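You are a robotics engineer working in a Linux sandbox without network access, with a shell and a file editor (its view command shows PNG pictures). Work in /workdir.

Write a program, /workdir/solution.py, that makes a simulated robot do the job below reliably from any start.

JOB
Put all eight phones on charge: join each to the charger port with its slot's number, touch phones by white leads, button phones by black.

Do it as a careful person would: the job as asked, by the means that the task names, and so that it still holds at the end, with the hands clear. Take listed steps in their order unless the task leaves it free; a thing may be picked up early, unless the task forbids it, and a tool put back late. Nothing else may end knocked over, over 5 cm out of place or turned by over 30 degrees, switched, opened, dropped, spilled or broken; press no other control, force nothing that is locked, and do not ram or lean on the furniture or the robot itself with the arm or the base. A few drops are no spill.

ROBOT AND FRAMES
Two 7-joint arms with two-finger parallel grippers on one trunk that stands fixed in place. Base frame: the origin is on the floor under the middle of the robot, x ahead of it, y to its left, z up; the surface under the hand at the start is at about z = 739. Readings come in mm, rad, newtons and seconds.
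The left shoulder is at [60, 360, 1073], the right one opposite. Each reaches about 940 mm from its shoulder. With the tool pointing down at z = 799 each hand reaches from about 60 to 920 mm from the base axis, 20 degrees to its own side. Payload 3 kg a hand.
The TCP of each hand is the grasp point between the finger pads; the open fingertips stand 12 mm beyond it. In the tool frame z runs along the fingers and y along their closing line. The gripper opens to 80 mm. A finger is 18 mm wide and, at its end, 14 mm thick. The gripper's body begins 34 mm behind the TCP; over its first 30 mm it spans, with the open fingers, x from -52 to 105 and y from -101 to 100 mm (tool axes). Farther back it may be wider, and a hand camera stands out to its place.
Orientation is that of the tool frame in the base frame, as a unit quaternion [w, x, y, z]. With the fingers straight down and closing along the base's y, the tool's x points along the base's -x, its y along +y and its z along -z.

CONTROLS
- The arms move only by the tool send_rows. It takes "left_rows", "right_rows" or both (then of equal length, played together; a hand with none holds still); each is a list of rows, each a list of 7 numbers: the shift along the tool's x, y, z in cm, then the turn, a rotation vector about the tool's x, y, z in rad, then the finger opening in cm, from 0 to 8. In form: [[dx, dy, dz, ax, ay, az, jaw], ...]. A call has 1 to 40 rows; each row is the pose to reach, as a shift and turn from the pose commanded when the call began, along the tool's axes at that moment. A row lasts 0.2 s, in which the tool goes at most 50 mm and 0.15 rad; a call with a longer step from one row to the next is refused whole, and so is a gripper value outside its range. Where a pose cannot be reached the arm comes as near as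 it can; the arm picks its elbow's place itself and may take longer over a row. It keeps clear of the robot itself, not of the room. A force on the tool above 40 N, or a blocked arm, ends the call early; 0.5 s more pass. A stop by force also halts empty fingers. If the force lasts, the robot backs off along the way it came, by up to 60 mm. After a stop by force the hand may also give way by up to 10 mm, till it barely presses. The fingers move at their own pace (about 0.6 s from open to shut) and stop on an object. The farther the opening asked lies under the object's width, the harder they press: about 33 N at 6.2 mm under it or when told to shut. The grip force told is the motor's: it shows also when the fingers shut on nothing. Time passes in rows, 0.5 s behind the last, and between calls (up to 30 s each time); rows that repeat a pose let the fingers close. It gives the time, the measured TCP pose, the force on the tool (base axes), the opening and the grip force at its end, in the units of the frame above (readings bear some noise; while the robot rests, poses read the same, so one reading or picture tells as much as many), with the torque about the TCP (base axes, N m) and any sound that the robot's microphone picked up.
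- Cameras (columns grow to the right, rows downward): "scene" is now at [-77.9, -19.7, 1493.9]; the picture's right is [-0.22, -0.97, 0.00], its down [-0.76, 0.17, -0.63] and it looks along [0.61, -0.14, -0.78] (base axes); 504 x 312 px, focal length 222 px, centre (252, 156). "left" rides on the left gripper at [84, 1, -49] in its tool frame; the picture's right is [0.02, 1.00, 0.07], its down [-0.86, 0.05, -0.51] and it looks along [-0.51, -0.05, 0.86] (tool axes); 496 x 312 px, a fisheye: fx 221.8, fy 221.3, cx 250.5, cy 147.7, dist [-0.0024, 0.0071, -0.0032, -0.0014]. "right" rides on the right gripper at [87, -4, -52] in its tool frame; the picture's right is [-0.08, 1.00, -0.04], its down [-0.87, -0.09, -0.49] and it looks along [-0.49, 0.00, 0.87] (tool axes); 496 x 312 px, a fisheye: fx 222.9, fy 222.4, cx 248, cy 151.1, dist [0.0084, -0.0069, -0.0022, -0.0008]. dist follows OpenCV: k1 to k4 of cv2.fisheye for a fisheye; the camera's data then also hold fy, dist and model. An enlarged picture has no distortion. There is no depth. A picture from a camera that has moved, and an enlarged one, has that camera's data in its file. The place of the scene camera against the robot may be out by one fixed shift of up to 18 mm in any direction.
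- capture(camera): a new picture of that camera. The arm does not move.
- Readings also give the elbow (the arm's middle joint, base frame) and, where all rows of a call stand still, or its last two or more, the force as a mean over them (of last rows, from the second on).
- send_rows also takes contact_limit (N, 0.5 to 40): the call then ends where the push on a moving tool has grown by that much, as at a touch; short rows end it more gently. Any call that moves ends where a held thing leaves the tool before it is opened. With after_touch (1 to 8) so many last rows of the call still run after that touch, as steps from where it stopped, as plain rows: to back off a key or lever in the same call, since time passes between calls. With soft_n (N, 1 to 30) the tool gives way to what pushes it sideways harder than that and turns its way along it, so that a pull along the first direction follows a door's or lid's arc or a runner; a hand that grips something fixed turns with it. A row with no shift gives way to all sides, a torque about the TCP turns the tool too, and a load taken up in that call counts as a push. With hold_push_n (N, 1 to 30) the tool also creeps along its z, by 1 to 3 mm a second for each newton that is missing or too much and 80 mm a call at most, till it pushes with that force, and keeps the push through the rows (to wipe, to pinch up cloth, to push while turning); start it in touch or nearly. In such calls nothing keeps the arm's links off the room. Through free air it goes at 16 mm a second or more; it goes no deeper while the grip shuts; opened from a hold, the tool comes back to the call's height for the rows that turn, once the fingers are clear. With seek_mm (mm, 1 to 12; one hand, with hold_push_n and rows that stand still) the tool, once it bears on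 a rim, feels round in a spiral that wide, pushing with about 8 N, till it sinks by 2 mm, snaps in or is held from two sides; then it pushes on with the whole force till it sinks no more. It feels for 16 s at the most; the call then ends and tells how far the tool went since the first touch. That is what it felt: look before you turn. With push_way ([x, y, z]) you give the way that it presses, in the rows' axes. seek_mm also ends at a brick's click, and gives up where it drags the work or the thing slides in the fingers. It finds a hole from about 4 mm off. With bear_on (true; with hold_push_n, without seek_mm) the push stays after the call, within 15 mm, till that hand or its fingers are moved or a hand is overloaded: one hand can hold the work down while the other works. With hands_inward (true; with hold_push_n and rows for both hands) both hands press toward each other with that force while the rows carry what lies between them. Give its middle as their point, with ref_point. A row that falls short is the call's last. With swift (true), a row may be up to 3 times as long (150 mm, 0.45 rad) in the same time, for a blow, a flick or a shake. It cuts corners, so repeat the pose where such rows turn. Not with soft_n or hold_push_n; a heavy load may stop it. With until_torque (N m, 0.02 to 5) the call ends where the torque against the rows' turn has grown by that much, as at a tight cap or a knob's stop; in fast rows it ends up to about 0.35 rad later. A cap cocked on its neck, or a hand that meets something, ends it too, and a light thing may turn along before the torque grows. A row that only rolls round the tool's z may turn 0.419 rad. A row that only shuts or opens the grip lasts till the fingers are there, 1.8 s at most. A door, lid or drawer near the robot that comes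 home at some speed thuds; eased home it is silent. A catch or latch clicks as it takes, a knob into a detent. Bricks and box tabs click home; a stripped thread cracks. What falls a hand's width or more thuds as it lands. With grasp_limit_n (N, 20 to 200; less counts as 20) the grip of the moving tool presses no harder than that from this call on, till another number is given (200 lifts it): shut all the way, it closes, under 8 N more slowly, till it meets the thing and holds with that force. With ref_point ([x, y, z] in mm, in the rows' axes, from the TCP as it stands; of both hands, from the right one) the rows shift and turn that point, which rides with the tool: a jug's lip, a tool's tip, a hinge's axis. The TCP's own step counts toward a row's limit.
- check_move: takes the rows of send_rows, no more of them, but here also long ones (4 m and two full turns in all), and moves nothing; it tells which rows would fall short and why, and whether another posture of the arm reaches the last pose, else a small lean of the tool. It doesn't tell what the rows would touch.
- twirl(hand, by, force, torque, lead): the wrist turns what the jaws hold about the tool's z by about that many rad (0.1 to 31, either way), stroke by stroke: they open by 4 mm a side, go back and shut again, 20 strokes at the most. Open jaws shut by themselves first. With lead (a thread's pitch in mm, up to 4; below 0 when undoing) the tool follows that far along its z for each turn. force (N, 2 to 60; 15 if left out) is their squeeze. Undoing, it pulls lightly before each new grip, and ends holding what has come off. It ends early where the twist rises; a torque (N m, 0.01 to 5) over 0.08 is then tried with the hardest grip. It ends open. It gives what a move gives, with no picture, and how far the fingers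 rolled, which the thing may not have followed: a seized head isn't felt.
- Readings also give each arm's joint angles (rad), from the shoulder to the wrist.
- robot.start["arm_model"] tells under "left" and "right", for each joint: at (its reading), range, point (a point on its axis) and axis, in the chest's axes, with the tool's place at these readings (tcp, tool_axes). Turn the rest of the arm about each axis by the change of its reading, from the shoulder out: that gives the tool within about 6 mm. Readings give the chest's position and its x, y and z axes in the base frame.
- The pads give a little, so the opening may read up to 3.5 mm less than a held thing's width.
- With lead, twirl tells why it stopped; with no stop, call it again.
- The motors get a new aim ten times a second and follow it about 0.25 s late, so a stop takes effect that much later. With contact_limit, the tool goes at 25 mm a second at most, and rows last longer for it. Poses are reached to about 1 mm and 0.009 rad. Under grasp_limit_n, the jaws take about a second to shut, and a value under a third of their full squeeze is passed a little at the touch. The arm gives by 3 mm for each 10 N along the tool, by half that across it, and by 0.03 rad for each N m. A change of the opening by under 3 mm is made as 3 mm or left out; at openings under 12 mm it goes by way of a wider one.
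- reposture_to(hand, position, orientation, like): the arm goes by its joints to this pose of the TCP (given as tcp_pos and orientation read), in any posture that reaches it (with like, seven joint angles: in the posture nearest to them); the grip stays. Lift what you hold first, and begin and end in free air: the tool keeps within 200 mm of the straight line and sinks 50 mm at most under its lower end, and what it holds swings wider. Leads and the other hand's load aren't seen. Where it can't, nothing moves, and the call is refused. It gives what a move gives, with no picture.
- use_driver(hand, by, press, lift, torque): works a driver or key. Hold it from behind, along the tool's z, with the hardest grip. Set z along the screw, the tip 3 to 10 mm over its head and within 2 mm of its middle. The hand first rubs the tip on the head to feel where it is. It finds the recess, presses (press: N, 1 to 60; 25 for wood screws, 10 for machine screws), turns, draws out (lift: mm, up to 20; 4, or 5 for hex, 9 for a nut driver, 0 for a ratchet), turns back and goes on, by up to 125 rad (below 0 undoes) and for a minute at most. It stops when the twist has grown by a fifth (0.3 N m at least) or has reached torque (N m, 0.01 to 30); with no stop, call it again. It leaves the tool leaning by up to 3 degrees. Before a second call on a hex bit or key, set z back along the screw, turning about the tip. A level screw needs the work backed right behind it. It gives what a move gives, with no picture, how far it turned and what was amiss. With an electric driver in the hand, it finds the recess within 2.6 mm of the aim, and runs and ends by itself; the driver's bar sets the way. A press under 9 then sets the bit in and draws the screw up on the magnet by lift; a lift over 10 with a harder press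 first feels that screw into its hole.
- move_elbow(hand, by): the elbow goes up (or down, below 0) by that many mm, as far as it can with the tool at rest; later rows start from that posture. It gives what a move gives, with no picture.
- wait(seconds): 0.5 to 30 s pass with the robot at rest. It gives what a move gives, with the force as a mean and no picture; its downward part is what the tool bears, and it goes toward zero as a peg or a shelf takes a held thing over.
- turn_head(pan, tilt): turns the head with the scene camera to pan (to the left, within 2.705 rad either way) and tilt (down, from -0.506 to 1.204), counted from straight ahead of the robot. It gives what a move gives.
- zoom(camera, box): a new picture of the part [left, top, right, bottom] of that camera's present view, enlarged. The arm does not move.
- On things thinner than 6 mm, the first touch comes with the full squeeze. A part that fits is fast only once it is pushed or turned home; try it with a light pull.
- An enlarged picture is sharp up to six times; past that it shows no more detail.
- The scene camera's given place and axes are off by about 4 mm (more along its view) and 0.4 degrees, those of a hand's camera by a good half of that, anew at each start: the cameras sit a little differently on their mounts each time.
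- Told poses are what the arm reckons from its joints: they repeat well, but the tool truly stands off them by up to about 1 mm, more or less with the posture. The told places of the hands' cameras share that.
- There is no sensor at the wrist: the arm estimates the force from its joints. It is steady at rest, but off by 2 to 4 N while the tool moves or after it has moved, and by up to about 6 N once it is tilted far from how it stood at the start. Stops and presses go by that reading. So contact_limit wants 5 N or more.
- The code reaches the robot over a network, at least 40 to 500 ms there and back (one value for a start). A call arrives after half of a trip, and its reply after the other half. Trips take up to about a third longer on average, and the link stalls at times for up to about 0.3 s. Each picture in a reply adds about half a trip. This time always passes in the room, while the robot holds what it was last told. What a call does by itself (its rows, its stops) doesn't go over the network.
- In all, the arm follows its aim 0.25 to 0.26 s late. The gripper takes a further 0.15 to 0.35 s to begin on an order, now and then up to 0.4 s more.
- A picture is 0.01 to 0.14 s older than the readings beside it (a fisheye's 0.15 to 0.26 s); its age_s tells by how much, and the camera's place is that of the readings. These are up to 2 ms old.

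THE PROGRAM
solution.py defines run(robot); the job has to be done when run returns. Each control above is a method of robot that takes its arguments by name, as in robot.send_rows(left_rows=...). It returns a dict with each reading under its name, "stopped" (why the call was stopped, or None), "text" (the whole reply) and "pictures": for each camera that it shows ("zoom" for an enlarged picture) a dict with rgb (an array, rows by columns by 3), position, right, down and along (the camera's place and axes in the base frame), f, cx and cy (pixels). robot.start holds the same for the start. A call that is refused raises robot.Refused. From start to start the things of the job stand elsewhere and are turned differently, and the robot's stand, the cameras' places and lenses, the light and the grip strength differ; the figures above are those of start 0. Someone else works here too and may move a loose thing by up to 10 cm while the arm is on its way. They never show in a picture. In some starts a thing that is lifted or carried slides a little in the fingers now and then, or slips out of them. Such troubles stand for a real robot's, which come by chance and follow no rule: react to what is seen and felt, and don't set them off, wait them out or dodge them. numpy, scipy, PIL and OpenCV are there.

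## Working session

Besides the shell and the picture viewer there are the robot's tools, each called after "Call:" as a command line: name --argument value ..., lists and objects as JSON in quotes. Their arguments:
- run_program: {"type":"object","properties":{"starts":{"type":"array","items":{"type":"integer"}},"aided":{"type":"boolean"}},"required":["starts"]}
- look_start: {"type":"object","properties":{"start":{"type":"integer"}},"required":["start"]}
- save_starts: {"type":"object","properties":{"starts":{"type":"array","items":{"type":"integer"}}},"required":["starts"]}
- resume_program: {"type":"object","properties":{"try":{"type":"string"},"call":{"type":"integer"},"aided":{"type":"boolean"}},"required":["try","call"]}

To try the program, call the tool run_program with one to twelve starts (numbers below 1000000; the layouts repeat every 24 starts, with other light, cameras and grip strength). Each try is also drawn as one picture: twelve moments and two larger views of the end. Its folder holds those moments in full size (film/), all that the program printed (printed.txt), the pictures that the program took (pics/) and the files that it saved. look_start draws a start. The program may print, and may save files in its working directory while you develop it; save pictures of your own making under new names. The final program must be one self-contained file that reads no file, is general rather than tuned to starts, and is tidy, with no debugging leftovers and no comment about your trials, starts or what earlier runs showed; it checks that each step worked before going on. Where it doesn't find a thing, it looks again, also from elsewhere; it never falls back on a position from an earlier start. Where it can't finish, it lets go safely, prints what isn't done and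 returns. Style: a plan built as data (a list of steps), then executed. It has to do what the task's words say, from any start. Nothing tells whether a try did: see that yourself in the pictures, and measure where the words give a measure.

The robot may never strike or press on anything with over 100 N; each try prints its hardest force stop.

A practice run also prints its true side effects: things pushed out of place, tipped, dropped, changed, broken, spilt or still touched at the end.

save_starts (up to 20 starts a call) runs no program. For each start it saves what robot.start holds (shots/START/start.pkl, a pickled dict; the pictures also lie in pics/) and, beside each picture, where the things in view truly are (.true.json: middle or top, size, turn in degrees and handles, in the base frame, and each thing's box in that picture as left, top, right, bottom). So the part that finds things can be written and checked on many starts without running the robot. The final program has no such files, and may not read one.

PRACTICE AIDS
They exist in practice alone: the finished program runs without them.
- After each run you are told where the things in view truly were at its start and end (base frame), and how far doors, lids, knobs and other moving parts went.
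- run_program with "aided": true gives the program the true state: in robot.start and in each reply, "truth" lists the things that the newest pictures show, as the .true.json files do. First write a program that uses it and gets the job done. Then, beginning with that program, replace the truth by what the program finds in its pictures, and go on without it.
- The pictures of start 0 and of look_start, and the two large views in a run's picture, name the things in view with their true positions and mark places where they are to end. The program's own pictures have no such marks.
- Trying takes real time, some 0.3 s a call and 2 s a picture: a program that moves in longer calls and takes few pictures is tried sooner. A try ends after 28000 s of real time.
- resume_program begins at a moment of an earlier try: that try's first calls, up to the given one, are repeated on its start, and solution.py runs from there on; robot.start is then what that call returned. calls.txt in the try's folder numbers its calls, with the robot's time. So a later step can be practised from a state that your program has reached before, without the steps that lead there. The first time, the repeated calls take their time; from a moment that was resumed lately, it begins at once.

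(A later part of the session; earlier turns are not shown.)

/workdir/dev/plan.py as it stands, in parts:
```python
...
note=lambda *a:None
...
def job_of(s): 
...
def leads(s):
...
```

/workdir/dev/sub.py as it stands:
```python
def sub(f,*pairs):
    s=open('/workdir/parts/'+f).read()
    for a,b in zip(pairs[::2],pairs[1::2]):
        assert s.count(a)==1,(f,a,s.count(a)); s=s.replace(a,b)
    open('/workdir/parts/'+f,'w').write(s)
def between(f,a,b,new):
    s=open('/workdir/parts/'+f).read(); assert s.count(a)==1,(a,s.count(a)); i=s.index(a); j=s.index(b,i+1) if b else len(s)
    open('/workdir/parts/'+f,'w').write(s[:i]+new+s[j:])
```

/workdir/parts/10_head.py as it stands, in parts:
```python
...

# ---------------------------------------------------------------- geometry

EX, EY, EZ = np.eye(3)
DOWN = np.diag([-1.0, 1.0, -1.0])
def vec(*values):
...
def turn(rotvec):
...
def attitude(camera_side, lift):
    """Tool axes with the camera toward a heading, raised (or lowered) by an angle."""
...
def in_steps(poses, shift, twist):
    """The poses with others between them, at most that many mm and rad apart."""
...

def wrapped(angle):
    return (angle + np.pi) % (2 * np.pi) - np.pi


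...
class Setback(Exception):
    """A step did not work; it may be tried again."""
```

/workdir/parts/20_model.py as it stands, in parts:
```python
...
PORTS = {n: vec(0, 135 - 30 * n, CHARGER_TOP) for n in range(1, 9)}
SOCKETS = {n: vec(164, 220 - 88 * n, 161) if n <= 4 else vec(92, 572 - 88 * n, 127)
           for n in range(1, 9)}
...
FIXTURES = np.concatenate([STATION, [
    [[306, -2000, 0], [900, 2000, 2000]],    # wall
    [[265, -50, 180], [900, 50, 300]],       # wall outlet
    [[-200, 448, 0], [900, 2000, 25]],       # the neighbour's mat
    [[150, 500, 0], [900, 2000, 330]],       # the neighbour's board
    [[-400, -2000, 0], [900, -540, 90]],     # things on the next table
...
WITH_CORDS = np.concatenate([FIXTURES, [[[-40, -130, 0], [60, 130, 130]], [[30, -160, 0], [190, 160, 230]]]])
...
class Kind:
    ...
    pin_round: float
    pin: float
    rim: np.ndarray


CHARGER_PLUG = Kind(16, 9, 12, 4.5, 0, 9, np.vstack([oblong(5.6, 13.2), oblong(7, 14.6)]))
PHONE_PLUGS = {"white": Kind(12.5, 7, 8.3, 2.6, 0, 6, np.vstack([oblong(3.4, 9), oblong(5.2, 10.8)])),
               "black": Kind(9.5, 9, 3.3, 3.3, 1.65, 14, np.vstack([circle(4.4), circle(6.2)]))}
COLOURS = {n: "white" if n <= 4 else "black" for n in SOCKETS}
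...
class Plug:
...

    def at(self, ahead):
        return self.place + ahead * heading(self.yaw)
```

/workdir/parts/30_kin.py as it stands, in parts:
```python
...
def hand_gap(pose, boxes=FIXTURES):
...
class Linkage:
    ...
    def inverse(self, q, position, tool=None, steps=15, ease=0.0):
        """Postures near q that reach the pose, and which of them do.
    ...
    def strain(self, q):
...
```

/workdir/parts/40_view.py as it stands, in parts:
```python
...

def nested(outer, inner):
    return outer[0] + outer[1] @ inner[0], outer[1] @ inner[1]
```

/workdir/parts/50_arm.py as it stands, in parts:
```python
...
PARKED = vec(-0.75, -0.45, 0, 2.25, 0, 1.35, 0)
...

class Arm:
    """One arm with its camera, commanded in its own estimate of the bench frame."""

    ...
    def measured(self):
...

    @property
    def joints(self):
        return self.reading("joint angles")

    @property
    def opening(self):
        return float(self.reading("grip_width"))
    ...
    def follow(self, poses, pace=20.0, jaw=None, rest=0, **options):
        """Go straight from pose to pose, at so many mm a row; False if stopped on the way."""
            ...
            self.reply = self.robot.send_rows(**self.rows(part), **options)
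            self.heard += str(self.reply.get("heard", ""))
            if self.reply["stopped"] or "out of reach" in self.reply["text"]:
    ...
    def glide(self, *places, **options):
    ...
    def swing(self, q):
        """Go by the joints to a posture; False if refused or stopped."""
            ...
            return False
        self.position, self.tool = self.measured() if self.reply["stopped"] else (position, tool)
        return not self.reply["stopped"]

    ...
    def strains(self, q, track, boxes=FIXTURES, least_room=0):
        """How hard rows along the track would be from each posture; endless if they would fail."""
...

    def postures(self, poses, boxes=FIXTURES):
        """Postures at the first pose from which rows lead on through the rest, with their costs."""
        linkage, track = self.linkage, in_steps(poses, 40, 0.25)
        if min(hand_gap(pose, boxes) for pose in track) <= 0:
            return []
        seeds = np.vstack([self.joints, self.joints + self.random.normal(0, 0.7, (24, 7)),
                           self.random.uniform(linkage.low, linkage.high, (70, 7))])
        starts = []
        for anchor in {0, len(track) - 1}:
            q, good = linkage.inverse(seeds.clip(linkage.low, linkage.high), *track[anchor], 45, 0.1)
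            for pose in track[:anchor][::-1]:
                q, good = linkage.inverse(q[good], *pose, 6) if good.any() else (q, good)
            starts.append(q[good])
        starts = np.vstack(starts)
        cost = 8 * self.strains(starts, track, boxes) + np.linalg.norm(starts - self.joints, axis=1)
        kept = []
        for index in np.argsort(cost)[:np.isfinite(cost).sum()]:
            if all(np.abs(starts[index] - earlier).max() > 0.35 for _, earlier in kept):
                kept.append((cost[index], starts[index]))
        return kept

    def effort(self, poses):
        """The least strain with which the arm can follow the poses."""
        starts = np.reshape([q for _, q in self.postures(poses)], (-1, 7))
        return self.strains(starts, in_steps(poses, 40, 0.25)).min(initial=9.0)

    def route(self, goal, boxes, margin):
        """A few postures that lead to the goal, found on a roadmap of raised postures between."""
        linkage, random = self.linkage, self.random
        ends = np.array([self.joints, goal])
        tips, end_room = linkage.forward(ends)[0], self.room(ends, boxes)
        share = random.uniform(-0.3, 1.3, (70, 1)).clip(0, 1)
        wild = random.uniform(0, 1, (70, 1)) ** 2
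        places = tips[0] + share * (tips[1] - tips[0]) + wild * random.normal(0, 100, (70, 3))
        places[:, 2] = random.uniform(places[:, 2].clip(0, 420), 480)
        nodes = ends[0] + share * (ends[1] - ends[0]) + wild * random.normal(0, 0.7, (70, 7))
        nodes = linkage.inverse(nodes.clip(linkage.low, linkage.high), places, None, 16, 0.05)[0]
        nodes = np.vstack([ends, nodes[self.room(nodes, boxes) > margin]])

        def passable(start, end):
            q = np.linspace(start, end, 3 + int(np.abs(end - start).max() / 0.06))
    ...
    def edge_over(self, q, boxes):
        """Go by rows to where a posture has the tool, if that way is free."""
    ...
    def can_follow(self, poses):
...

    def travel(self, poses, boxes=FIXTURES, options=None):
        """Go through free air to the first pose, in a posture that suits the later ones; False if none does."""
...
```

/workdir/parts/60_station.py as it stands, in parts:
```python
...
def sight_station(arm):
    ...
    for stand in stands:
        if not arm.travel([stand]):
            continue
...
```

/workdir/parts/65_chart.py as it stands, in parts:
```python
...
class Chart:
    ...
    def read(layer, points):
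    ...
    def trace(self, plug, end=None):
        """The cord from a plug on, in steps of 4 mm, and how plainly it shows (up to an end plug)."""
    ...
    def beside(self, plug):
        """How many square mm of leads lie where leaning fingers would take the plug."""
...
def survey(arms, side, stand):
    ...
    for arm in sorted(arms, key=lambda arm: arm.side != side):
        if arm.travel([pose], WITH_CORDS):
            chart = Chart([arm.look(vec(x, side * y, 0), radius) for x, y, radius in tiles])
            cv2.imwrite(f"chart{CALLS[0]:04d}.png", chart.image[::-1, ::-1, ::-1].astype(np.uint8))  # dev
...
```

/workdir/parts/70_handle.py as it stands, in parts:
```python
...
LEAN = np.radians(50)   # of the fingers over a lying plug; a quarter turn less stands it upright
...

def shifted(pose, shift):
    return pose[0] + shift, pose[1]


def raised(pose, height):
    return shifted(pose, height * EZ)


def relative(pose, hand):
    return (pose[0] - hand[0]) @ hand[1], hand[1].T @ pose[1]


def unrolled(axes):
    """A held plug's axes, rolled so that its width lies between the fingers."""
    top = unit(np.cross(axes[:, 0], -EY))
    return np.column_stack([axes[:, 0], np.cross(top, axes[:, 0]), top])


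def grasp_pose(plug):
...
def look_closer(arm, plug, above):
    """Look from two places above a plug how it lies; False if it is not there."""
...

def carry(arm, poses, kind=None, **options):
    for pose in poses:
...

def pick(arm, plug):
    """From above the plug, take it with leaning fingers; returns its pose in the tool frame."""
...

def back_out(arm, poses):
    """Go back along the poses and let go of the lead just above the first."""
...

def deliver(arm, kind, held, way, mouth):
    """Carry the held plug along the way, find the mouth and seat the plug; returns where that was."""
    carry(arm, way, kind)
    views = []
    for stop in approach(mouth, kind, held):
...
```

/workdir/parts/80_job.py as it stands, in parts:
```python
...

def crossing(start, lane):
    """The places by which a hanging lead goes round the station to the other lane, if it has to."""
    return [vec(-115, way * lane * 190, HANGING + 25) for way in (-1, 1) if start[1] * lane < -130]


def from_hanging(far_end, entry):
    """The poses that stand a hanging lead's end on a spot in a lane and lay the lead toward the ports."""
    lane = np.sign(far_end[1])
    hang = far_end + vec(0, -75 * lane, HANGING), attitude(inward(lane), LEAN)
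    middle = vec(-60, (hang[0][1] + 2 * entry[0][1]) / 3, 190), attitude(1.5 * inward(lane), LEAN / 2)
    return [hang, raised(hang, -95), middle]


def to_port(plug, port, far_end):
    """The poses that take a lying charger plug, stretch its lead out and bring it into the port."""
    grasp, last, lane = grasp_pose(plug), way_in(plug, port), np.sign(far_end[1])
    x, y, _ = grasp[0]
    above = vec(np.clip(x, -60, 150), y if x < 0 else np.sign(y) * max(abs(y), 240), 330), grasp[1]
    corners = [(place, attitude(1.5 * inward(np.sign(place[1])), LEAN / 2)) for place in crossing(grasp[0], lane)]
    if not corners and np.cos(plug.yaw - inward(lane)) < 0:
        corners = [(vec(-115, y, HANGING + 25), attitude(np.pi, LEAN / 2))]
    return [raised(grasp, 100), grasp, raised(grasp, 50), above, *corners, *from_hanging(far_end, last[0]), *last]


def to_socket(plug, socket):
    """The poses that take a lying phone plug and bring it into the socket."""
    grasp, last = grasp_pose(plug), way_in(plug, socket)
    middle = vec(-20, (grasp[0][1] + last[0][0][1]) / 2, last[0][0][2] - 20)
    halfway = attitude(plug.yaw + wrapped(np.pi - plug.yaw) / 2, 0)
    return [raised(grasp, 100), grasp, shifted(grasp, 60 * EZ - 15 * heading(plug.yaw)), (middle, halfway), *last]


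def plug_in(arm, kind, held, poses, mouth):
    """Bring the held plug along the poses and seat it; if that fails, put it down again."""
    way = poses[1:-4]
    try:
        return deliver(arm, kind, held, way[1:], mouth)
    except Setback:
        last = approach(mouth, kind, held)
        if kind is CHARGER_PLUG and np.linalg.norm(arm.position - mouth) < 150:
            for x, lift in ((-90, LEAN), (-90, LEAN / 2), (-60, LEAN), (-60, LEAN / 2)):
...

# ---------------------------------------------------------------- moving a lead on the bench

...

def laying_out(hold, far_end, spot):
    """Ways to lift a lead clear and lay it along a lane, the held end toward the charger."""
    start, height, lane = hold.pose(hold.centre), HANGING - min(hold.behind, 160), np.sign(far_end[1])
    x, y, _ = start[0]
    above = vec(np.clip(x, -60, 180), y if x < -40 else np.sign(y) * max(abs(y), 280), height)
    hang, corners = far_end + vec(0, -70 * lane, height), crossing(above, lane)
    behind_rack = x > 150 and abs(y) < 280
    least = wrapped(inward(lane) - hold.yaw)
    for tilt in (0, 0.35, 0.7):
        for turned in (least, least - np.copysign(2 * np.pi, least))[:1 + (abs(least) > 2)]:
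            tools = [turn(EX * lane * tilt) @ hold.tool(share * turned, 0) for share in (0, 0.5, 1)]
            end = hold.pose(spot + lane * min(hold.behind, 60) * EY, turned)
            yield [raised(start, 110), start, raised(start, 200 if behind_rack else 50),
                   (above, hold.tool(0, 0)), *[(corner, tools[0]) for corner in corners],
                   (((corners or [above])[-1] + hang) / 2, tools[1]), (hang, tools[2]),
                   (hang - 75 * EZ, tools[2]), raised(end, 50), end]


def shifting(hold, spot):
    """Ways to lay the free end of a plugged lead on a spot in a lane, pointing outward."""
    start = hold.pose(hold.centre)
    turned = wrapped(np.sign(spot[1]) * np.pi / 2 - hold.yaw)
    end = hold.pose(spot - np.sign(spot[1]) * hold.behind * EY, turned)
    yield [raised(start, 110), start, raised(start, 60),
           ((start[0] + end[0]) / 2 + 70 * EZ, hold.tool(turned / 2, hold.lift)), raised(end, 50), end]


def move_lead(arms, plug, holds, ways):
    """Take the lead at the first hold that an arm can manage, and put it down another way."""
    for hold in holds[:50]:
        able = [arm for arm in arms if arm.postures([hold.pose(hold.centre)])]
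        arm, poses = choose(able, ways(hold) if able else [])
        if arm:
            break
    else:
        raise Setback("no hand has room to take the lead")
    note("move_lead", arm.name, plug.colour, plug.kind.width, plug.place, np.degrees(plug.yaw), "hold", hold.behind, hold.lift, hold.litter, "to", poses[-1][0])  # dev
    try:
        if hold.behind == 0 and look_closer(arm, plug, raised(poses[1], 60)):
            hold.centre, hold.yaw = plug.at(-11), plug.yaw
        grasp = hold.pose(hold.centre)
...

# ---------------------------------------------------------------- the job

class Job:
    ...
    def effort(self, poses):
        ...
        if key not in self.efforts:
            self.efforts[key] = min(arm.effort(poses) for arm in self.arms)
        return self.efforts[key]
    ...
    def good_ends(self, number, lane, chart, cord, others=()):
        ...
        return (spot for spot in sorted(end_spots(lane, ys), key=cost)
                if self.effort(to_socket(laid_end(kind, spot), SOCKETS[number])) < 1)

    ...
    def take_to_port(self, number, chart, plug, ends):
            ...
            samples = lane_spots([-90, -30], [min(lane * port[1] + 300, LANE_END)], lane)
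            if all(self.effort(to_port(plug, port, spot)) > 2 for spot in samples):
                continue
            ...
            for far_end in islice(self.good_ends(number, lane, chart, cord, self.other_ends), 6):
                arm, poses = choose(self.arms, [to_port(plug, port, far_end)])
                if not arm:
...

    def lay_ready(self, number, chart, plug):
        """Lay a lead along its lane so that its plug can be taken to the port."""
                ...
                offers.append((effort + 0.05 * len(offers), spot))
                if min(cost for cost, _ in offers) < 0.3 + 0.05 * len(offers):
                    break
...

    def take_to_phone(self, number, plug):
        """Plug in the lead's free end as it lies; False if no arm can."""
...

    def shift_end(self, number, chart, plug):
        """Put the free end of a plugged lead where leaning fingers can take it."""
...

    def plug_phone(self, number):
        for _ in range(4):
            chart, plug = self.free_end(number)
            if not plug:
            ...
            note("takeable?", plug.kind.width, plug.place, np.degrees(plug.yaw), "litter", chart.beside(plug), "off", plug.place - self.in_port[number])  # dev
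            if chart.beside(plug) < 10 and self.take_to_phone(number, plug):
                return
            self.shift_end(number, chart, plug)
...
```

```bash
cd /workdir && cat > /tmp/t3.py <<'E'
exec(open('/workdir/dev/plan.py').read())
errs=[];sw=[]
for s in (3,9,11,0):
    j=job_of(s); tr=[t for t in trace(f'017_start{s}') if 'left_tcp_pos' in t[3]]
    for a,b in zip(tr,tr[1:]):
        if b[1]=='reposture_to':
            h=b[2]['hand']; dq=np.array(b[3][h+'_joint angles'])-a[3][h+'_joint angles']
            if a[1]=='reposture_to' and b[0]==a[0]+1 and a[2]['hand']==h: sw.append((np.abs(dq).max(),np.linalg.norm(np.array(b[3][h+'_tcp_pos'])-a[3][h+'_tcp_pos']),b[3]['clock']-a[3]['clock'],np.abs(np.array(b[3][h+'_joint angles'])-b[2]['like']).max()))
        if b[1]!='send_rows' or b[3]['stopped']: continue
        h='left' if 'left_rows' in b[2] else 'right'; L=j.robot.link[h]
        q0=np.array(a[3][h+'_joint angles']); q1=np.array(b[3][h+'_joint angles'])
        if np.abs(q1-q0).max()<0.8: continue
        q=q0[None]; p,T=L.pose(q0)
        for r in np.array(b[2][h+'_rows']): q,g=L.inverse(q,p+T@r[:3]*10,T@turn(r[3:6]),5)
        errs.append((np.abs(q1-q0).max(),np.abs(q[0]-q1).max(),L.strain(q[0]),L.strain(q1)))
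e=np.array(errs); print(len(e),np.percentile(e[:,1],[50,75,90,100])); print(e[np.argsort(-e[:,1])[:8]])
sw=np.array(sw); print(sw[np.argsort(sw[:,0])][::3])
E
python /tmp/t3.py
```

```text
65 [0.01 0.03 0.05 0.99]
[[0.86 0.99 0.   0.  ]
 [1.15 0.16 0.6  0.34]
 [1.02 0.09 0.09 0.07]
 [1.03 0.08 0.   0.  ]
 [0.82 0.07 0.07 0.05]
 [0.98 0.06 0.11 0.12]
 [1.62 0.06 0.11 0.1 ]
 [0.84 0.05 0.09 0.08]]
[[  0.     0.1    1.     0.08]
 [  0.07  45.9    1.     0.04]
 [  0.08   0.73   1.4    0.05]
 [  0.1   48.25   1.2    0.02]
 [  0.11   0.45   1.2    0.04]
 [  0.18  72.95   2.     0.08]
 [  0.21 118.93   1.4    0.  ]
 [  0.24 108.85   1.3    0.02]
 [  0.25  52.58   1.4    0.08]
 [  0.28  96.76   2.1    0.04]
 [  0.35   0.47   1.6    0.06]
 [  0.36 136.64   1.5    0.04]
 [  0.37  65.35   1.6    0.01]
 [  0.39 119.86   1.7    0.01]
 [  0.45  51.24   1.7    0.01]
 [  0.49  74.22   1.7    0.05]
 [  0.52 113.04   1.7    0.04]
 [  0.56 238.6    1.8    0.03]
 [  0.6  259.48   2.     0.02]
 [  0.62 145.97   1.9    0.01]
 [  0.68 145.69   1.9    0.02]
 [  0.69 251.02   2.     0.02]
 [  0.72 330.79   2.4    0.02]
 [  0.78 615.31   2.3    0.01]
 [  0.79 608.09   2.3    0.  ]
 [  0.82 642.98   3.3    0.01]
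 [  0.85 621.77   3.2    0.03]
 [  0.94 587.36   3.1    0.  ]
 [  1.03 185.5    3.6    0.07]
 [  1.15 262.75   2.8    0.06]
 [  1.25 168.84   2.6    0.02]
 [  1.35 358.05   3.     0.07]
 [  1.47 504.44   3.4    0.01]
 [  1.55 356.85   3.1    0.03]
 [  1.58 315.35   3.1    0.05]
 [  1.62 623.35   3.6    0.01]
 [  1.7  601.04   3.6    0.  ]
 [  1.75 589.15   3.9    0.01]
 [  1.94 328.11   4.     0.04]
 [  2.05 109.59   3.6    0.07]
 [  2.2  171.27   3.9    0.07]
 [  2.52 254.06   4.3    0.  ]
 [  2.66 253.78   4.5    0.03]]
```

```bash
cd /workdir && python - <<'E'
exec(open('dev/sub.py').read())
sub('10_head.py','''def wrapped(''','''def shifted(pose, shift):
    return pose[0] + shift, pose[1]


def raised(pose, height):
    return shifted(pose, height * EZ)


def nested(outer, inner):
    return outer[0] + outer[1] @ inner[0], outer[1] @ inner[1]


def relative(pose, outer):
    return (pose[0] - outer[0]) @ outer[1], outer[1].T @ pose[1]


def wrapped(''')
between('40_view.py','def nested(',None,'')
between('70_handle.py','def shifted(','def unrolled','')
sub('50_arm.py','''class Arm:
''','''def distinct(postures, costs, apart, most):
    """Indices of the cheapest postures that differ from each other."""
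    kept, open_costs = [], costs.copy()
    while len(kept) < most and np.isfinite(open_costs).any():
        kept.append(open_costs.argmin())
        open_costs[np.abs(postures - postures[kept[-1]]).max(1) < apart] = np.inf
    return kept


@dataclass
class Way:
    """The poses of a hand that takes something, carries it through free air and ends on an exact path."""
    grasp: tuple
    through: list
    ending: list

    @property
    def above(self):
        return raised(self.grasp, 100)


class Arm:
''')
between('50_arm.py','    def postures(','    def route(','''    def postures(self, poses, boxes=FIXTURES):
        """Postures at the first pose from which rows lead on through the rest, the handiest first."""
        linkage, track = self.linkage, in_steps(poses, 40, 0.25)
        if min(hand_gap(pose, boxes) for pose in track) <= 0:
            return np.zeros((0, 7))
        seeds = np.vstack([self.joints, self.joints + self.random.normal(0, 0.7, (24, 7)),
                           self.random.uniform(linkage.low, linkage.high, (70, 7))]).clip(linkage.low, linkage.high)
        q = np.vstack([q[good] for q, good in (linkage.inverse(seeds, *track[0], 35, ease) for ease in (0, 0.1))])
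        costs = 8 * self.strains(q, track, boxes) + np.linalg.norm(q - self.joints, axis=1)
        return q[distinct(q, costs, 0.25, 20)]

    def plans(self, way, last=None):
        """Chains of postures from above the grasp to where the way's ending begins, and their costs."""
        linkage = self.linkage
        if not len(self.postures([way.grasp])):
            return np.zeros((0, 1, 7)), vec()
        last = self.postures(way.ending) if last is None else last[None]
        chains, costs = last[:, None], self.strains(last, in_steps(way.ending, 40, 0.25), least_room=-6)
        for pose in in_steps([way.above, *way.through, way.ending[0]], 125, 0.55)[-2::-1]:
            if not len(chains):
                break
            chains, costs = np.repeat(chains, 4, 0), np.repeat(costs, 4)
            jitter = self.random.normal(0, 0.35, chains[:, 0].shape) * (np.arange(len(chains)) % 4 > 0)[:, None]
            q, good = linkage.inverse(chains[:, 0] + jitter, *pose, 11)
            step = np.abs(q - chains[:, 0]).max(1)
            room = np.minimum(self.room(q, FIXTURES), self.room((q + chains[:, 0]) / 2, FIXTURES))
            tolls = 0.1 * linkage.strain(q) + 0.05 * step ** 2 + 0.002 * (25 - room).clip(0)
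            costs = np.where(good & (step < 0.9) & (room > 0), costs + tolls, np.inf)
            kept = distinct(q, costs, 0.15, 30)
            chains, costs = np.concatenate([q[kept, None], chains[kept]], 1), costs[kept]
        costs = costs + self.strains(chains[:, 0], in_steps([way.above, way.grasp], 40, 0.25))
        kept = distinct(chains[:, 0], costs, 0.1, 30)
        return chains[kept], costs[kept]

    def effort(self, way):
        return self.plans(way)[1].min(initial=9.0)

    def plan_on(self, way):
        """A chain of postures for the way that begins near the present posture, if there is one."""
        chains, costs = self.plans(way)
        here = self.linkage.inverse(self.joints[None], *way.above)[0]
        changes = np.abs(chains[:, 0] - here).max(1)
        return chains[np.argmin(costs + changes)] if changes.min(initial=9) < 0.6 else None

''')
between('50_arm.py','    def travel(',None,'''    def travel(self, goals, boxes=WITH_CORDS, later=()):
        """Go through free air to one of the postures, from which the later poses can be reached."""
        self.other.park()
        for goal in goals[:3]:
            for margin in (20, 20, 12, 5):
                stops = self.route(goal, boxes, margin)
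                if stops is None:
                    note("no route", margin, self.joints, goal)  # dev
                    continue
                if all(self.swing(q) or not self.reply["stopped"] and self.edge_over(q, boxes) for q in stops):
                    if not later or self.can_follow(later):
                        return True
                    break
                if self.reply["stopped"]:
                    raise Setback(f"the {self.name} arm met something on its way")
        return False

    def park(self):
        if np.abs(self.joints - PARKED).max() > 0.2 and not self.travel([PARKED] * 2):
            raise Setback(f"the {self.name} arm finds no way back")


def set_out(arms, way):
    """Bring the arm that is best for a way above its grasp; returns that arm, if any can do it."""
    offers = []
    for arm in arms:
        chains, costs = arm.plans(way)
        note("plans", arm.name, costs[:3])  # dev
        costs = costs + np.linalg.norm(chains[:, 0] - arm.joints, axis=1) / 10
        if len(chains):
            offers.append((costs.min(), arm, chains[distinct(chains[:, 0], costs, 0.4, 3), 0]))
    for _, arm, goals in sorted(offers, key=lambda offer: offer[0]):
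        if arm.travel(goals, later=[way.grasp]):
            return arm
    return None


''')
sub('60_station.py','arm.travel([stand])','arm.travel(arm.postures([stand]), FIXTURES)')
sub('65_chart.py','''        if arm.travel([pose], WITH_CORDS):
''','''        goals = arm.postures([pose], WITH_CORDS)
        if len(goals) and arm.travel(goals):
''')
between('70_handle.py','def carry(','def pick(','''def carry(arm, stops, kind=None, **options):
    """Take what the fingers hold through poses or postures."""
    for stop in stops:
        if isinstance(stop, tuple):
            arrived = arm.follow([stop], **options)
        else:
            arrived = arm.swing(stop) or not arm.reply["stopped"] and arm.follow([arm.linkage.pose(stop)])
        if not arrived:
            raise Setback("the hand was stopped with the lead")
        if np.linalg.norm(arm.force) > 9: note("FORCE", arm.force)  # dev
        check_grip(arm, kind)


''')
between('70_handle.py','def back_out(','# ------','''def put_down(arm, ways):
    """Go back along the first of the ways that the arm can manage, and let go of the lead."""
    note("PUT DOWN", arm.opening)  # dev
    try:
        for grasp, through in ways if arm.jaw == 0 and arm.opening > 1 else ():
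            chains, _ = arm.plans(Way(grasp, through, [(arm.position, arm.tool)]), arm.joints)
            if len(chains):
                carry(arm, [*chains[0][-2::-1], raised(grasp, 6)])
                break
    finally:
        release(arm)


''')
sub('70_handle.py','''def deliver(arm, kind, held, way, mouth):
    """Carry the held plug along the way, find the mouth and seat the plug; returns where that was."""
    carry(arm, way, kind)
    views = []''','''def deliver(arm, kind, held, mouth):
    """Bring the held plug near the mouth, look where that is and seat the plug; returns where."""
    views = []''')
between('80_job.py','def crossing(','# ---------------------------------------------------------------- moving a lead','''def crossing(start, lane):
    """The places by which a hanging lead goes round the station to a lane, if it has to."""
    return [vec(-110, y, HANGING + 25) for y in (start[1], 150 * lane) if start[1] * lane < 60]


def from_hanging(far_end, ending):
    """The poses that stand a hanging lead's end on a spot in a lane and lay the lead toward the ports."""
    lane = np.sign(far_end[1])
    hang = far_end + vec(0, -75 * lane, HANGING), attitude(inward(lane), LEAN)
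    middle = vec(-60, (hang[0][1] + 2 * ending[0][0][1]) / 3, 190), attitude(1.5 * inward(lane), LEAN / 2)
    return [hang, hang, raised(hang, -95), middle]


def to_port(plug, port, far_end):
    """The way to take a lying charger plug, stretch its lead out and bring it into the port."""
    grasp, ending, lane = grasp_pose(plug), way_in(plug, port), np.sign(far_end[1])
    x, y, _ = grasp[0]
    high = vec(np.clip(x, -90, 150), y if x < 0 else np.sign(y) * max(abs(y), 240), 330)
    yaws = np.linspace(plug.yaw % (2 * np.pi), inward(lane) % (2 * np.pi), 4)[1:]
    corners = [(place, attitude(yaw, LEAN / 2)) for place, yaw in zip(crossing(high, lane), yaws)]
    return Way(grasp, [(high, grasp[1]), *corners, *from_hanging(far_end, ending)], ending)


def to_socket(plug, socket):
    """The way to take a lying phone plug and bring it into the socket."""
    grasp, ending = grasp_pose(plug), way_in(plug, socket)
    middle = vec(-20, (grasp[0][1] + ending[0][0][1]) / 2, ending[0][0][2] - 20)
    return Way(grasp, [(middle, attitude(plug.yaw + wrapped(np.pi - plug.yaw) / 2, 0))], ending)


def plug_in(arm, kind, held, way, chain, mouth):
    """Bring the held plug along the way and seat it; if that fails, put it down again."""
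    retreats = [(way.grasp, [])]
    try:
        carry(arm, chain, kind)
        retreats = [(way.grasp, way.through)]
        if kind is CHARGER_PLUG:
            (place, _), (hang, _) = way.through[-1], way.through[-2]
            retreats[:0] = [((vec(x, place[1], 22), attitude(inward(np.sign(hang[1])), lift)), way.through[-1:])
                            for x in (-90, -60) for lift in (LEAN, LEAN / 2)]
        return deliver(arm, kind, held, mouth)
    except Setback:
        if np.linalg.norm(arm.position - mouth) < 60:
            arm.follow(approach(mouth, kind, held)[::-1])
        put_down(arm, retreats)
        raise


def take_and_plug_in(arms, plug, mouth, way_for):
    """Plug in a plug as it lies; returns the arm and where it found the mouth, or None if no arm can."""
    arm = set_out(arms, way_for(plug))
    if not arm:
        return None
    note("take", arm.name, plug.kind.width, plug.place, np.degrees(plug.yaw))  # dev
    if not look_closer(arm, plug, raised(grasp_pose(plug), 60)):
        raise Setback("the plug is not where it was")
    way = way_for(plug)
    chain = arm.plan_on(way) if plug.lies_well else None
    if chain is None:
        arm.glide(arm.position + 40 * EZ, jaw=20)
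        return None
    return arm, plug_in(arm, plug.kind, pick(arm, plug), way, [way.above, *chain], mouth)


''')
between('80_job.py','def laying_out(','# ---------------------------------------------------------------- the job','''def laying_out(hold, far_end, spot):
    """Ways to lift a lead clear and lay it along a lane, the held end toward the charger."""
    start, height, lane = hold.pose(hold.centre), HANGING - min(hold.behind, 160), np.sign(far_end[1])
    x, y, _ = start[0]
    high = vec(np.clip(x, -60, 180), y if x < -40 else np.sign(y) * max(abs(y), 280), height)
    hang = far_end + vec(0, -70 * lane, height)
    behind_rack = [raised(start, 220)] * int(x > 150 and abs(y) < 280)
    least = wrapped(inward(lane) - hold.yaw)
    for tilt in (0, 0.35, 0.7):
        for turned in (least, least - np.copysign(2 * np.pi, least))[:1 + (abs(least) > 2)]:
            halfway, tool = (turn(EX * lane * tilt) @ hold.tool(share * turned, 0) for share in (0.5, 1))
            end = hold.pose(spot + lane * min(hold.behind, 60) * EY, turned)
            yield Way(start, [*behind_rack, (high, hold.tool(0, 0)), ((high + hang) / 2, halfway),
                              (hang, tool), (hang, tool), (hang - 75 * EZ, tool)], [raised(end, 60), end])


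def shifting(hold, spot):
    """Ways to lay the free end of a plugged lead on a spot in a lane, pointing outward."""
    turned = wrapped(np.sign(spot[1]) * np.pi / 2 - hold.yaw)
    end = hold.pose(spot - np.sign(spot[1]) * (hold.behind + 11) * EY, turned)
    yield Way(hold.pose(hold.centre), [], [raised(end, 70), end])


def move_lead(arms, plug, holds, ways):
    """Take the lead at the first hold that an arm can manage, and put it down another way."""
    reachable = (hold for hold in holds[:50] if any(len(arm.postures([hold.pose(hold.centre)])) for arm in arms))
    for hold, way in ((hold, way) for hold in islice(reachable, 12) for way in ways(hold)):
        arm = set_out(arms, way)
        chain = arm and arm.plan_on(way)
        if chain is not None:
            break
    else:
        raise Setback("no hand has room to take the lead")
    note("move_lead", arm.name, plug.colour, plug.kind.width, plug.place, np.degrees(plug.yaw), "hold", hold.behind, hold.lift, hold.litter, "to", way.ending[-1][0])  # dev
    try:
        if hold.behind == 0 and look_closer(arm, plug, raised(way.grasp, 60)):
            hold.centre, hold.yaw = plug.at(-11), plug.yaw
        grasp = hold.pose(hold.centre)
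        floor = touch_bench(arm, grasp, 20 if hold.behind else plug.kind.width + 9)
        rise = max(floor + 0.7, 4.5 if hold.litter >= 10 else -9)
        arm.follow([raised(grasp, rise)])
        close_on(arm)
        carry(arm, [way.above, *chain, raised(way.ending[-1], 14)])
    except Setback:
        put_down(arm, [(way.grasp, [])])
        raise
    arm.follow([raised(way.ending[-1], rise + 2)], pace=5)
    release(arm)


''')
sub('80_job.py','''    def effort(self, poses):
        key = np.round([place for place, _ in poses]).tobytes()''','''    def effort(self, way):
        key = np.round([place for place, _ in (way.grasp, *way.through, *way.ending)]).tobytes()''','arm.effort(poses)','arm.effort(way)',
'''SOCKETS[number])) < 1)''','''SOCKETS[number])) < 1.3)''','''spot)) > 2 for''','''spot)) > 3 for''','< 0.3 + 0.05','< 0.6 + 0.05')
between('80_job.py','                arm, poses = choose(self.arms, [to_port','    def lay_ready','''                note("far end", far_end)  # dev
                self.tried.append(far_end)
                seated = take_and_plug_in(self.arms, plug, port, lambda plug: to_port(plug, port, far_end))
                if seated:
                    self.in_port[number], self.seated = far_end, (seated[0].side, seated[1])
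                    return True
                if not plug.lies_well:
                    return False
        return False

''')
between('80_job.py','    def take_to_phone','    def shift_end','')
sub('80_job.py','''            if chart.beside(plug) < 10 and self.take_to_phone(number, plug):
''','''            if chart.beside(plug) < 10 and take_and_plug_in(self.arms, plug, socket,
                                                             lambda plug: to_socket(plug, socket)):
                self.in_phone.add(number)
''','''    def plug_phone(self, number):
''','''    def plug_phone(self, number):
        socket = np.mean([arm.sockets[number] for arm in self.arms], 0)
''')
sub('20_model.py','''    def at(self, ahead):''','''    @property
    def lies_well(self):
        """Whether leaning fingers can stand it upright in its mouth from the way it lies."""
        return abs(self.roll) < self.kind.most_roll and -0.14 < self.pitch < 0.33

    def at(self, ahead):''','''    pin: float
''','''    pin: float
    most_roll: float
''','0, 9, np','0, 9, 0.25, np','0, 6, np','0, 6, 0.62, np','1.65, 14, np','1.65, 14, np.pi, np')
sub('50_arm.py','''        self.position, self.tool = self.measured() if self.reply["stopped"] else (position, tool)
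''','''        self.heard += self.reply.get("heard", "")
        self.position, self.tool = self.measured() if self.reply["stopped"] else (position, tool)
''','str(self.reply.get("heard", ""))','self.reply.get("heard", "")')
E
cat > /tmp/t2.py <<'E'
exec(open('/workdir/dev/plan.py').read())
def ef(j,poses): return ''.join('-' if e>8 else str(min(9,int(e*5))) for e in (a.effort(poses) for a in j.arms))
for s in map(int,sys.argv[1:]):
    j=job_of(s); t=time.time(); o=[]
    for n,side,p in leads(s):
        port=PORTS[n]; E=lambda lane,x:vec(x,lane*min(lane*port[1]+315,400),0)
        o.append(f"{n}: "+' '.join(ef(j,to_port(p,port,E(side,x))) for x in (-90,-30))+' x'+ef(j,to_port(p,port,E(-side,-45)))+' p'+' '.join(ef(j,to_socket(laid_end(PHONE_PLUGS[COLOURS[n]],E(side,x)),SOCKETS[n])) for x in (-90,-30)))
    print(s,round(time.time()-t),'s',' |'.join(o),flush=True)
E
export OMP_NUM_THREADS=1; (python /tmp/t2.py 1 2 3 5 > /tmp/o1 2>&1 &  python /tmp/t2.py 6 7 8 10 >/tmp/o2 2>&1; wait); cat /tmp/o1 /tmp/o2
```

```text
1 16 s 8: -3 -4 x-3 p-2 -2 |7: -4 -4 x-6 p-4 -2 |6: -4 -- x-4 p02 01 |5: -3 -3 x-4 p01 01 |4: -3 -3 x-3 p-2 -1 |3: -3 -- x-3 p-2 -1 |2: -- -- x-- p01 01 |1: -- -- x-- p01 00
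2 17 s 8: -1 -1 x-- p01 10 |7: -1 -5 x-- p01 00 |6: 3- 3- x-- p00 00 |5: -- -- x-- p10 10 |4: -1 -0 x-- p00 00 |3: -- -- x-- p00 00 |2: 1- 1- x-- p1- 10 |1: 1- 3- x-- p2- 11
3 18 s 8: -1 -1 x-1 p21 -1 |7: -4 -4 x-- p11 -1 |6: 0- 0- x-- p00 00 |5: 1- 1- x-1 p00 00 |4: -0 -0 x-- p01 00 |3: -- -- x-- p00 00 |2: 0- 0- x-- p00 00 |1: 1- 0- x-- p00 00
5 15 s 8: -7 -9 x-- p-7 -4 |7: -7 -7 x-6 p-6 -3 |6: 1- 1- x-- p01 01 |5: 12 15 x-2 p01 01 |4: -2 -1 x-2 p26 12 |3: -- -- x-- p14 02 |2: 1- 1- x-1 p01 01
6 18 s 8: -5 -5 x-7 p13 -1 |7: -- -- x-- p13 31 |6: 1- 1- x-- p00 00 |5: 1- 1- x-1 p00 00 |4: -1 -0 x-- p01 01 |3: -- -- x-- p01 00 |2: 0- 1- x-- p00 00
7 17 s 8: -- -- x-- p45 -2 |7: -- -- x-- p25 -2 |6: 15 16 x-6 p01 01 |5: 2- 2- x-- p00 00 |4: -3 -3 x-- p03 01 |3: -1 -1 x-- p02 01 |2: 1- 0- x-- p00 00 |1: 1- 1- x-- p00 00
8 17 s 8: -3 -3 x16 p12 11 |7: -6 -2 x-- p02 11 |6: -- -- x-- p00 00 |5: 6- 6- x-- p00 00 |4: -1 -0 x-- p01 00 |3: -- -- x-- p01 00 |2: 1- 1- x-- p10 00 |1: -- -- x-- p10 00
10 16 s 8: -1 -1 x-1 p11 -1 |7: -2 -2 x-- p11 41 |6: 1- 1- x-5 p00 00 |5: 3- 2- x-- p00 00 |4: -0 -0 x-- p01 00 |3: -0 -0 x-- p00 00 |2: 1- 1- x-- p00 00 |1: -- -- x-- p10 00
```

```bash
cd /workdir && cat > /tmp/t2.py <<'E'
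exec(open('/workdir/dev/plan.py').read())
for s,n,arm,cross in ((1,2,0,1),(1,2,1,1),(1,1,0,1),(2,5,0,1),(8,6,0,1),(7,8,1,1),(2,8,1,-1),(3,4,1,-1),(3,3,1,1),(10,1,0,1)):
    j=job_of(s); a=j.arms[arm]
    _,side,p=[l for l in leads(s) if l[0]==n][0]; port=PORTS[n]; lane=side*cross
    w=to_port(p,port,vec(-45,lane*min(lane*port[1]+315,400),0))
    def st(poses):
        q=a.postures(poses); return '--' if not len(q) else '%d/%.1f'%(len(q),a.linkage.strain(q).min())
    print(s,n,a.name,cross,'grasp',st([w.grasp]),st([w.above,w.grasp]),'through',[st([x]) for x in w.through],'end',[st([x]) for x in w.ending],st(w.ending),[round(a.effort(w),1) for _ in range(4)])
E
python /tmp/t2.py | sed 's/np.float64//g'
```

```text
1 2 left 1 grasp 15/0.1 18/0.0 through ['20/0.0', '18/0.1', '18/0.1', '20/0.1', '17/0.0'] end ['--', '13/0.0', '10/0.0', '14/0.1'] -- [(9.0), (9.0), (9.0), (9.0)]
1 2 right 1 grasp 18/0.0 16/0.0 through ['16/0.0', '20/0.0', '16/0.0', '15/0.0', '20/0.0'] end ['19/0.2', '18/0.3', '17/0.3', '10/0.4'] 4/0.2 [(0.5), (9.0), (9.0), (9.0)]
1 1 left 1 grasp -- -- through ['20/0.0', '18/0.1', '16/0.1', '20/0.1', '19/0.0'] end ['10/0.0', '8/0.0', '8/0.0', '12/0.0'] 9/0.0 [(9.0), (9.0), (9.0), (9.0)]
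2 5 left 1 grasp 13/0.2 5/0.4 through ['13/0.4', '18/0.1', '18/0.1', '15/0.2', '20/0.0'] end ['20/0.1', '18/0.1', '20/0.1', '20/0.1'] 17/0.1 [(9.0), (9.0), (9.0), (9.0)]
8 6 left 1 grasp 20/0.1 11/0.2 through ['15/0.5', '19/0.0', '20/0.0', '17/0.1', '20/0.0'] end ['18/0.0', '13/0.0', '17/0.1', '16/0.1'] 14/0.0 [(9.0), (9.0), (9.0), (9.0)]
7 8 right 1 grasp 20/0.2 20/0.4 through ['17/0.2', '20/0.0', '19/0.0', '18/0.1', '20/0.1'] end ['20/0.2', '13/0.2', '13/0.3', '11/0.3'] 5/0.2 [(9.0), (9.0), (1.9), (2.0)]
2 8 right -1 grasp 20/0.0 20/0.1 through ['20/0.0', '20/0.0', '20/0.0', '16/0.1', '14/0.1', '8/0.0', '20/0.0'] end ['20/0.1', '14/0.1', '16/0.1', '12/0.1'] 14/0.1 [(9.0), (9.0), (9.0), (9.0)]
3 4 right -1 grasp 20/0.0 20/0.0 through ['20/0.0', '20/0.0', '20/0.0', '--', '--', '--', '16/0.0'] end ['20/0.0', '19/0.1', '20/0.1', '20/0.1'] 19/0.0 [(9.0), (9.0), (9.0), (9.0)]
3 3 right 1 grasp -- -- through ['20/0.0', '18/0.0', '17/0.0', '20/0.1', '20/0.0'] end ['20/0.0', '20/0.1', '20/0.1', '20/0.1'] 18/0.0 [(9.0), (9.0), (9.0), (9.0)]
10 1 left 1 grasp -- -- through ['20/0.0', '17/0.0', '16/0.0', '20/0.1', '20/0.0'] end ['20/0.1', '20/0.1', '20/0.1', '18/0.1'] 18/0.1 [(9.0), (9.0), (9.0), (9.0)]
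```

```bash
cd /workdir && cat > /tmp/t2.py <<'E'
exec(open('/workdir/dev/plan.py').read())
_d=distinct; L=[]
def distinct(q,c,apart,most):
    k=_d(q,c,apart,most)
    if apart in(0.15,0.1): L.append(q[k])
    return k
for s,n,arm,cross in ((1,2,1,1),(2,5,0,1),(8,6,0,1),(7,8,1,1),(2,8,1,-1)):
    j=job_of(s); a=j.arms[arm]
    _,side,p=[l for l in leads(s) if l[0]==n][0]; port=PORTS[n]; lane=side*cross
    w=to_port(p,port,vec(-45,lane*min(lane*port[1]+315,400),0))
    for _ in range(4):
        L.clear(); e=a.effort(w)
        if e>8: break
    tr=in_steps([w.above,*w.through,w.ending[0]],125,.55)[-2::-1]
    k=max(i for i,l in enumerate(L) if len(l))
    print(s,n,a.name,[len(l) for l in L],len(tr),'dies after',tr[min(k,len(tr)-1)][0],'\n  have',L[k].min(0).round(1),L[k].max(0).round(1))
    print('  grasp',a.postures([w.above,w.grasp])[:4].round(1).tolist())
E
python /tmp/t2.py | sed 's/np.float64//g'
```

```text
1 2 right [1, 0, 0] 11 dies after [-40.07 128.33 164.67] 
  have [-0.2  0.2  1.   2.4  2.2 -0.5 -1.9] [-0.2  0.2  1.   2.4  2.2 -0.5 -1.9]
  grasp [[0.4, 0.5, 0.5, 2.1, -1.0, 1.4, -0.5], [0.1, 0.6, 0.8, 2.1, -1.1, 1.5, -0.4], [0.7, 0.4, 0.2, 2.1, -0.9, 1.3, -0.5], [-0.1, 0.8, 1.1, 2.1, -1.3, 1.7, -0.3]]
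2 5 left [13, 15, 24, 22, 19, 16, 17, 19, 0, 0] 10 dies after [-90. 219. 330.] 
  have [-2.6 -1.3 -2.7  2.9  0.1  0.7  1. ] [2.6 1.3 2.7 3.  1.5 2.1 1.9]
  grasp [[-1.3, 0.8, 0.9, 2.8, -2.4, -0.3, -2.7], [-1.4, 1.0, 1.4, 2.7, 2.6, -0.3, -1.1], [1.8, -0.8, -2.2, 2.7, -2.5, -0.3, -2.6], [-1.4, 1.0, 1.3, 2.7, 2.9, -0.2, -1.4]]
8 6 left [15, 11, 17, 20, 19, 20, 25, 11, 0, 0] 10 dies after [-90.   212.59 330.  ] 
  have [-2.5 -1.  -2.6  2.9  0.3  0.4  1.3] [2.8 1.  2.8 3.  1.4 1.3 2. ]
  grasp [[-1.3, 0.6, 1.6, 2.8, 2.0, 0.2, 0.0], [-0.0, -0.1, 0.4, 2.9, 2.0, 0.7, 0.4], [0.7, -0.1, -0.4, 2.9, 2.0, 0.7, 0.4], [1.3, -0.1, -0.9, 2.9, 1.9, 0.6, 0.4]]
7 8 right [4, 0, 0] 11 dies after [ -40.07 -102.78  164.67] 
  have [-1.7 -0.1 -1.9  2.5  2.2 -0.4 -1.8] [ 2.7  0.1  2.3  2.6  2.8 -0.3 -1.2]
  grasp [[-0.7, -0.1, 0.4, 2.9, 1.1, 1.0, 0.3], [-0.9, -0.1, 0.7, 2.9, 1.1, 1.0, 0.3], [-0.4, -0.1, 0.1, 2.9, 1.1, 1.0, 0.3], [-1.7, -0.5, 1.5, 2.9, 1.3, 1.4, 0.2]]
2 8 right [8, 10, 10, 7, 4, 5, 12, 0, 0] 19 dies after [-45. 135. 435.] 
  have [ 0.8  0.9 -0.2  0.3 -2.2  2.4 -1. ] [ 1.2  1.2  1.7  0.6 -0.6  2.8 -0.8]
  grasp [[-0.5, 0.1, 0.3, 2.6, 0.9, 1.0, 0.5], [-0.1, 0.1, -0.1, 2.6, 1.0, 1.1, 0.4], [-0.8, 0.2, 0.6, 2.6, 0.9, 1.0, 0.5], [0.1, 0.2, -0.3, 2.6, 1.0, 1.1, 0.4]]
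```

```bash
cd /workdir && python - <<'E'
exec(open('dev/sub.py').read())
between('50_arm.py','        for pose in in_steps([way.above, *way.through','            step = np.abs','''        stations = in_steps([way.above, *way.through, way.ending[0]], 125, 0.55)[:-1]
        for index, (place, tool) in list(enumerate(stations))[::-1]:
            if not len(chains):
                break
            parents = np.arange(240) % len(chains)
            wild = self.random.uniform(0, 1, (2, 240, 1)) * (np.arange(240) >= len(chains))[:, None]
            chains, costs = chains[parents], costs[parents]
            jitter = wild[0] * self.random.normal(0, 0.5, (240, 7))
            tilts = wild[1] * self.random.normal(0, 0.25 * (index > 0), (240, 3))
            q, good = linkage.inverse(chains[:, 0] + jitter, place, turn(tilts) @ tool, 11)
''')
sub('50_arm.py','''            tolls = 0.1 * linkage.strain(q) + 0.05 * step ** 2 + 0.002 * (25 - room).clip(0)
''','''            tolls = (0.05 * (linkage.strain(q) + step ** 2) + 0.3 * np.linalg.norm(tilts, axis=1)
                     + 0.002 * (25 - room).clip(0))
''','distinct(q, costs, 0.15, 30)','distinct(q, costs, 0.3, 40)')
sub('80_job.py','np.clip(x, -90, 150)','np.clip(x, -45, 150)','np.clip(x, -60, 180)','np.clip(x, -45, 180)')
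E
cat > /tmp/t2.py <<'E'
exec(open('/workdir/dev/plan.py').read())
def ef(j,poses): return ''.join('-' if e>8 else str(min(9,int(e*5))) for e in (a.effort(poses) for a in j.arms))
for s in map(int,sys.argv[1:]):
    j=job_of(s); t=time.time(); o=[]
    for n,side,p in leads(s):
        port=PORTS[n]; E=lambda lane,x:vec(x,lane*min(lane*port[1]+315,400),0)
        o.append(f"{n}: "+' '.join(ef(j,to_port(p,port,E(side,x))) for x in (-90,-30))+' x'+ef(j,to_port(p,port,E(-side,-45))))
    print(s,round(time.time()-t),'s',' |'.join(o),flush=True)
E
export OMP_NUM_THREADS=1; (python /tmp/t2.py 1 2 3 5 > /tmp/o1 2>&1 &  python /tmp/t2.py 6 7 8 10 >/tmp/o2 2>&1; wait); cat /tmp/o1 /tmp/o2
```

```text
1 16 s 8: -3 -3 x-4 |7: -4 -4 x-4 |6: -4 -4 x-4 |5: -3 -3 x-3 |4: -3 -3 x-3 |3: -2 -2 x-3 |2: -3 -2 x-2 |1: -- -- x--
2 14 s 8: -1 -1 x-4 |7: -1 -1 x-5 |6: 3- 3- x-- |5: -- -- x-- |4: -1 -0 x-- |3: -- -- x-- |2: 1- 2- x4- |1: 3- 1- x6-
3 17 s 8: -1 -1 x-1 |7: -4 -4 x-5 |6: 1- 0- x-- |5: 15 16 x-1 |4: -0 -0 x-8 |3: -- -- x-- |2: 0- 0- x-- |1: 1- 1- x--
5 17 s 8: -7 -4 x-5 |7: -4 -5 x-6 |6: 15 15 x-3 |5: 12 12 x-2 |4: -1 -2 x-2 |3: -- -- x-- |2: 15 15 x-1
6 15 s 8: -4 -4 x35 |7: -- -- x-- |6: 1- 1- x-- |5: 14 16 x-1 |4: -1 -0 x-4 |3: -- -- x-- |2: 0- 0- x--
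7 15 s 8: -5 -8 x-5 |7: -- -- x-- |6: 15 12 x-6 |5: 2- 2- x-- |4: -1 -3 x-5 |3: -1 -1 x-5 |2: 0- 0- x-- |1: 1- 1- x--
8 17 s 8: -3 -3 x14 |7: -2 -2 x-4 |6: 3- 3- x-- |5: 6- 6- x-- |4: -1 -0 x-5 |3: -- -- x-- |2: 1- 0- x5- |1: -- -- x--
10 15 s 8: -1 -1 x-2 |7: -2 -1 x-2 |6: 13 15 x-2 |5: 2- 2- x-- |4: -0 -0 x-- |3: -0 -0 x-- |2: 1- 0- x-- |1: -- -- x--
```

```bash
cd /workdir && cat > /tmp/t2.py <<'E'
exec(open('/workdir/dev/plan.py').read())
def note(*a):
    if a[0] in('lay_ready','move_lead','no route','CANNOT follow from'): print('   ',*[x.round(1) if isinstance(x,(np.ndarray,np.floating)) else x for x in a[:2 if a[0]=='no route' else 99]])
class Done(Exception): pass
look_closer=lambda *a:False
def touch_bench(*a): raise Done
for s in map(int,sys.argv[1:]):
    ch=charts(s)
    for n,side,p in leads(s):
        j=job_of(s); port=PORTS[n]
        if j.effort(to_port(p,port,vec(-45,side*min(side*port[1]+315,400),0)))<3: continue
        t=time.time(); print(s,n)
        try: j.lay_ready(n,ch['left' if side>0 else 'right'],p)
        except Done: pass
        except Setback as e: print('   FAIL',e)
        if time.time()-t>10: print('    ',round(time.time()-t),'s')
E
export OMP_NUM_THREADS=1; (python /tmp/t2.py 1 2 3 4 5 6 > /tmp/o1 2>&1 &  python /tmp/t2.py 7 8 9 10 11 >/tmp/o2 2>&1; wait); cat /tmp/o1 /tmp/o2
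```

```text
1 1
    lay_ready 1 [(0.7, -65, 140), (0.8, -85, 80)]
    move_lead left white 16 [228.6 158.1   4.5] -62.0 hold 61 0 0 to [-65. 200.  12.]
2 5
    lay_ready 1 [(9.0, -95, 140), (1.3, -65, 140), (9.1, -85, 80), (9.2, -115, 80), (0.4, -115, 20)]
    move_lead right black 16 [-138.5  201.     4.5] -92.0 hold 0 0 0 to [-115.   20.   12.]
2 3
    lay_ready -1 [(0.3, -95, -140)]
   FAIL no hand has room to take the lead
3 3
    lay_ready -1 [(0.2, 40, -215)]
   FAIL no hand has room to take the lead
5 3
    lay_ready -1 [(9.0, -95, -140), (9.1, -65, -140), (1.2, 0, -215), (0.7, 40, -215)]
    move_lead right white 16 [ 188.3 -209.2    4.5] 100.0 hold 37 0 0 to [  40. -252.   12.]
6 7
    lay_ready -1 [(0.7, -35, -190), (1.0, -85, -80), (1.3, -115, -80)]
   FAIL no hand has room to take the lead
     26 s
6 3
    lay_ready -1 [(0.6, -35, -190)]
    move_lead right white 16 [ 236.9 -230.     4.5] 92.0 hold 193 -0.3 0 to [ -35.  -248.5   14.1]
7 7
    lay_ready 1 [(0.7, -95, -190)]
    move_lead right black 16 [-120.4 -115.6    4.5] 122.0 hold 0 0 0 to [ -95. -190.   12.]
8 3
    lay_ready -1 [(9.0, -115, -20), (0.6, -65, -140)]
   FAIL no hand has room to take the lead
8 1
    lay_ready 1 [(0.4, -65, 140)]
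    move_lead left white 16 [177.2 243.7   4.5] -122.0 hold 0 0 0 to [-65. 140.  12.]
9 3
    lay_ready -1 [(0.4, -115, -20)]
   FAIL no hand has room to take the lead
10 1
    lay_ready 1 [(0.4, 0, 215)]
   FAIL no hand has room to take the lead
11 1
    lay_ready 1 [(0.2, -65, 140)]
   FAIL no hand has room to take the lead
```

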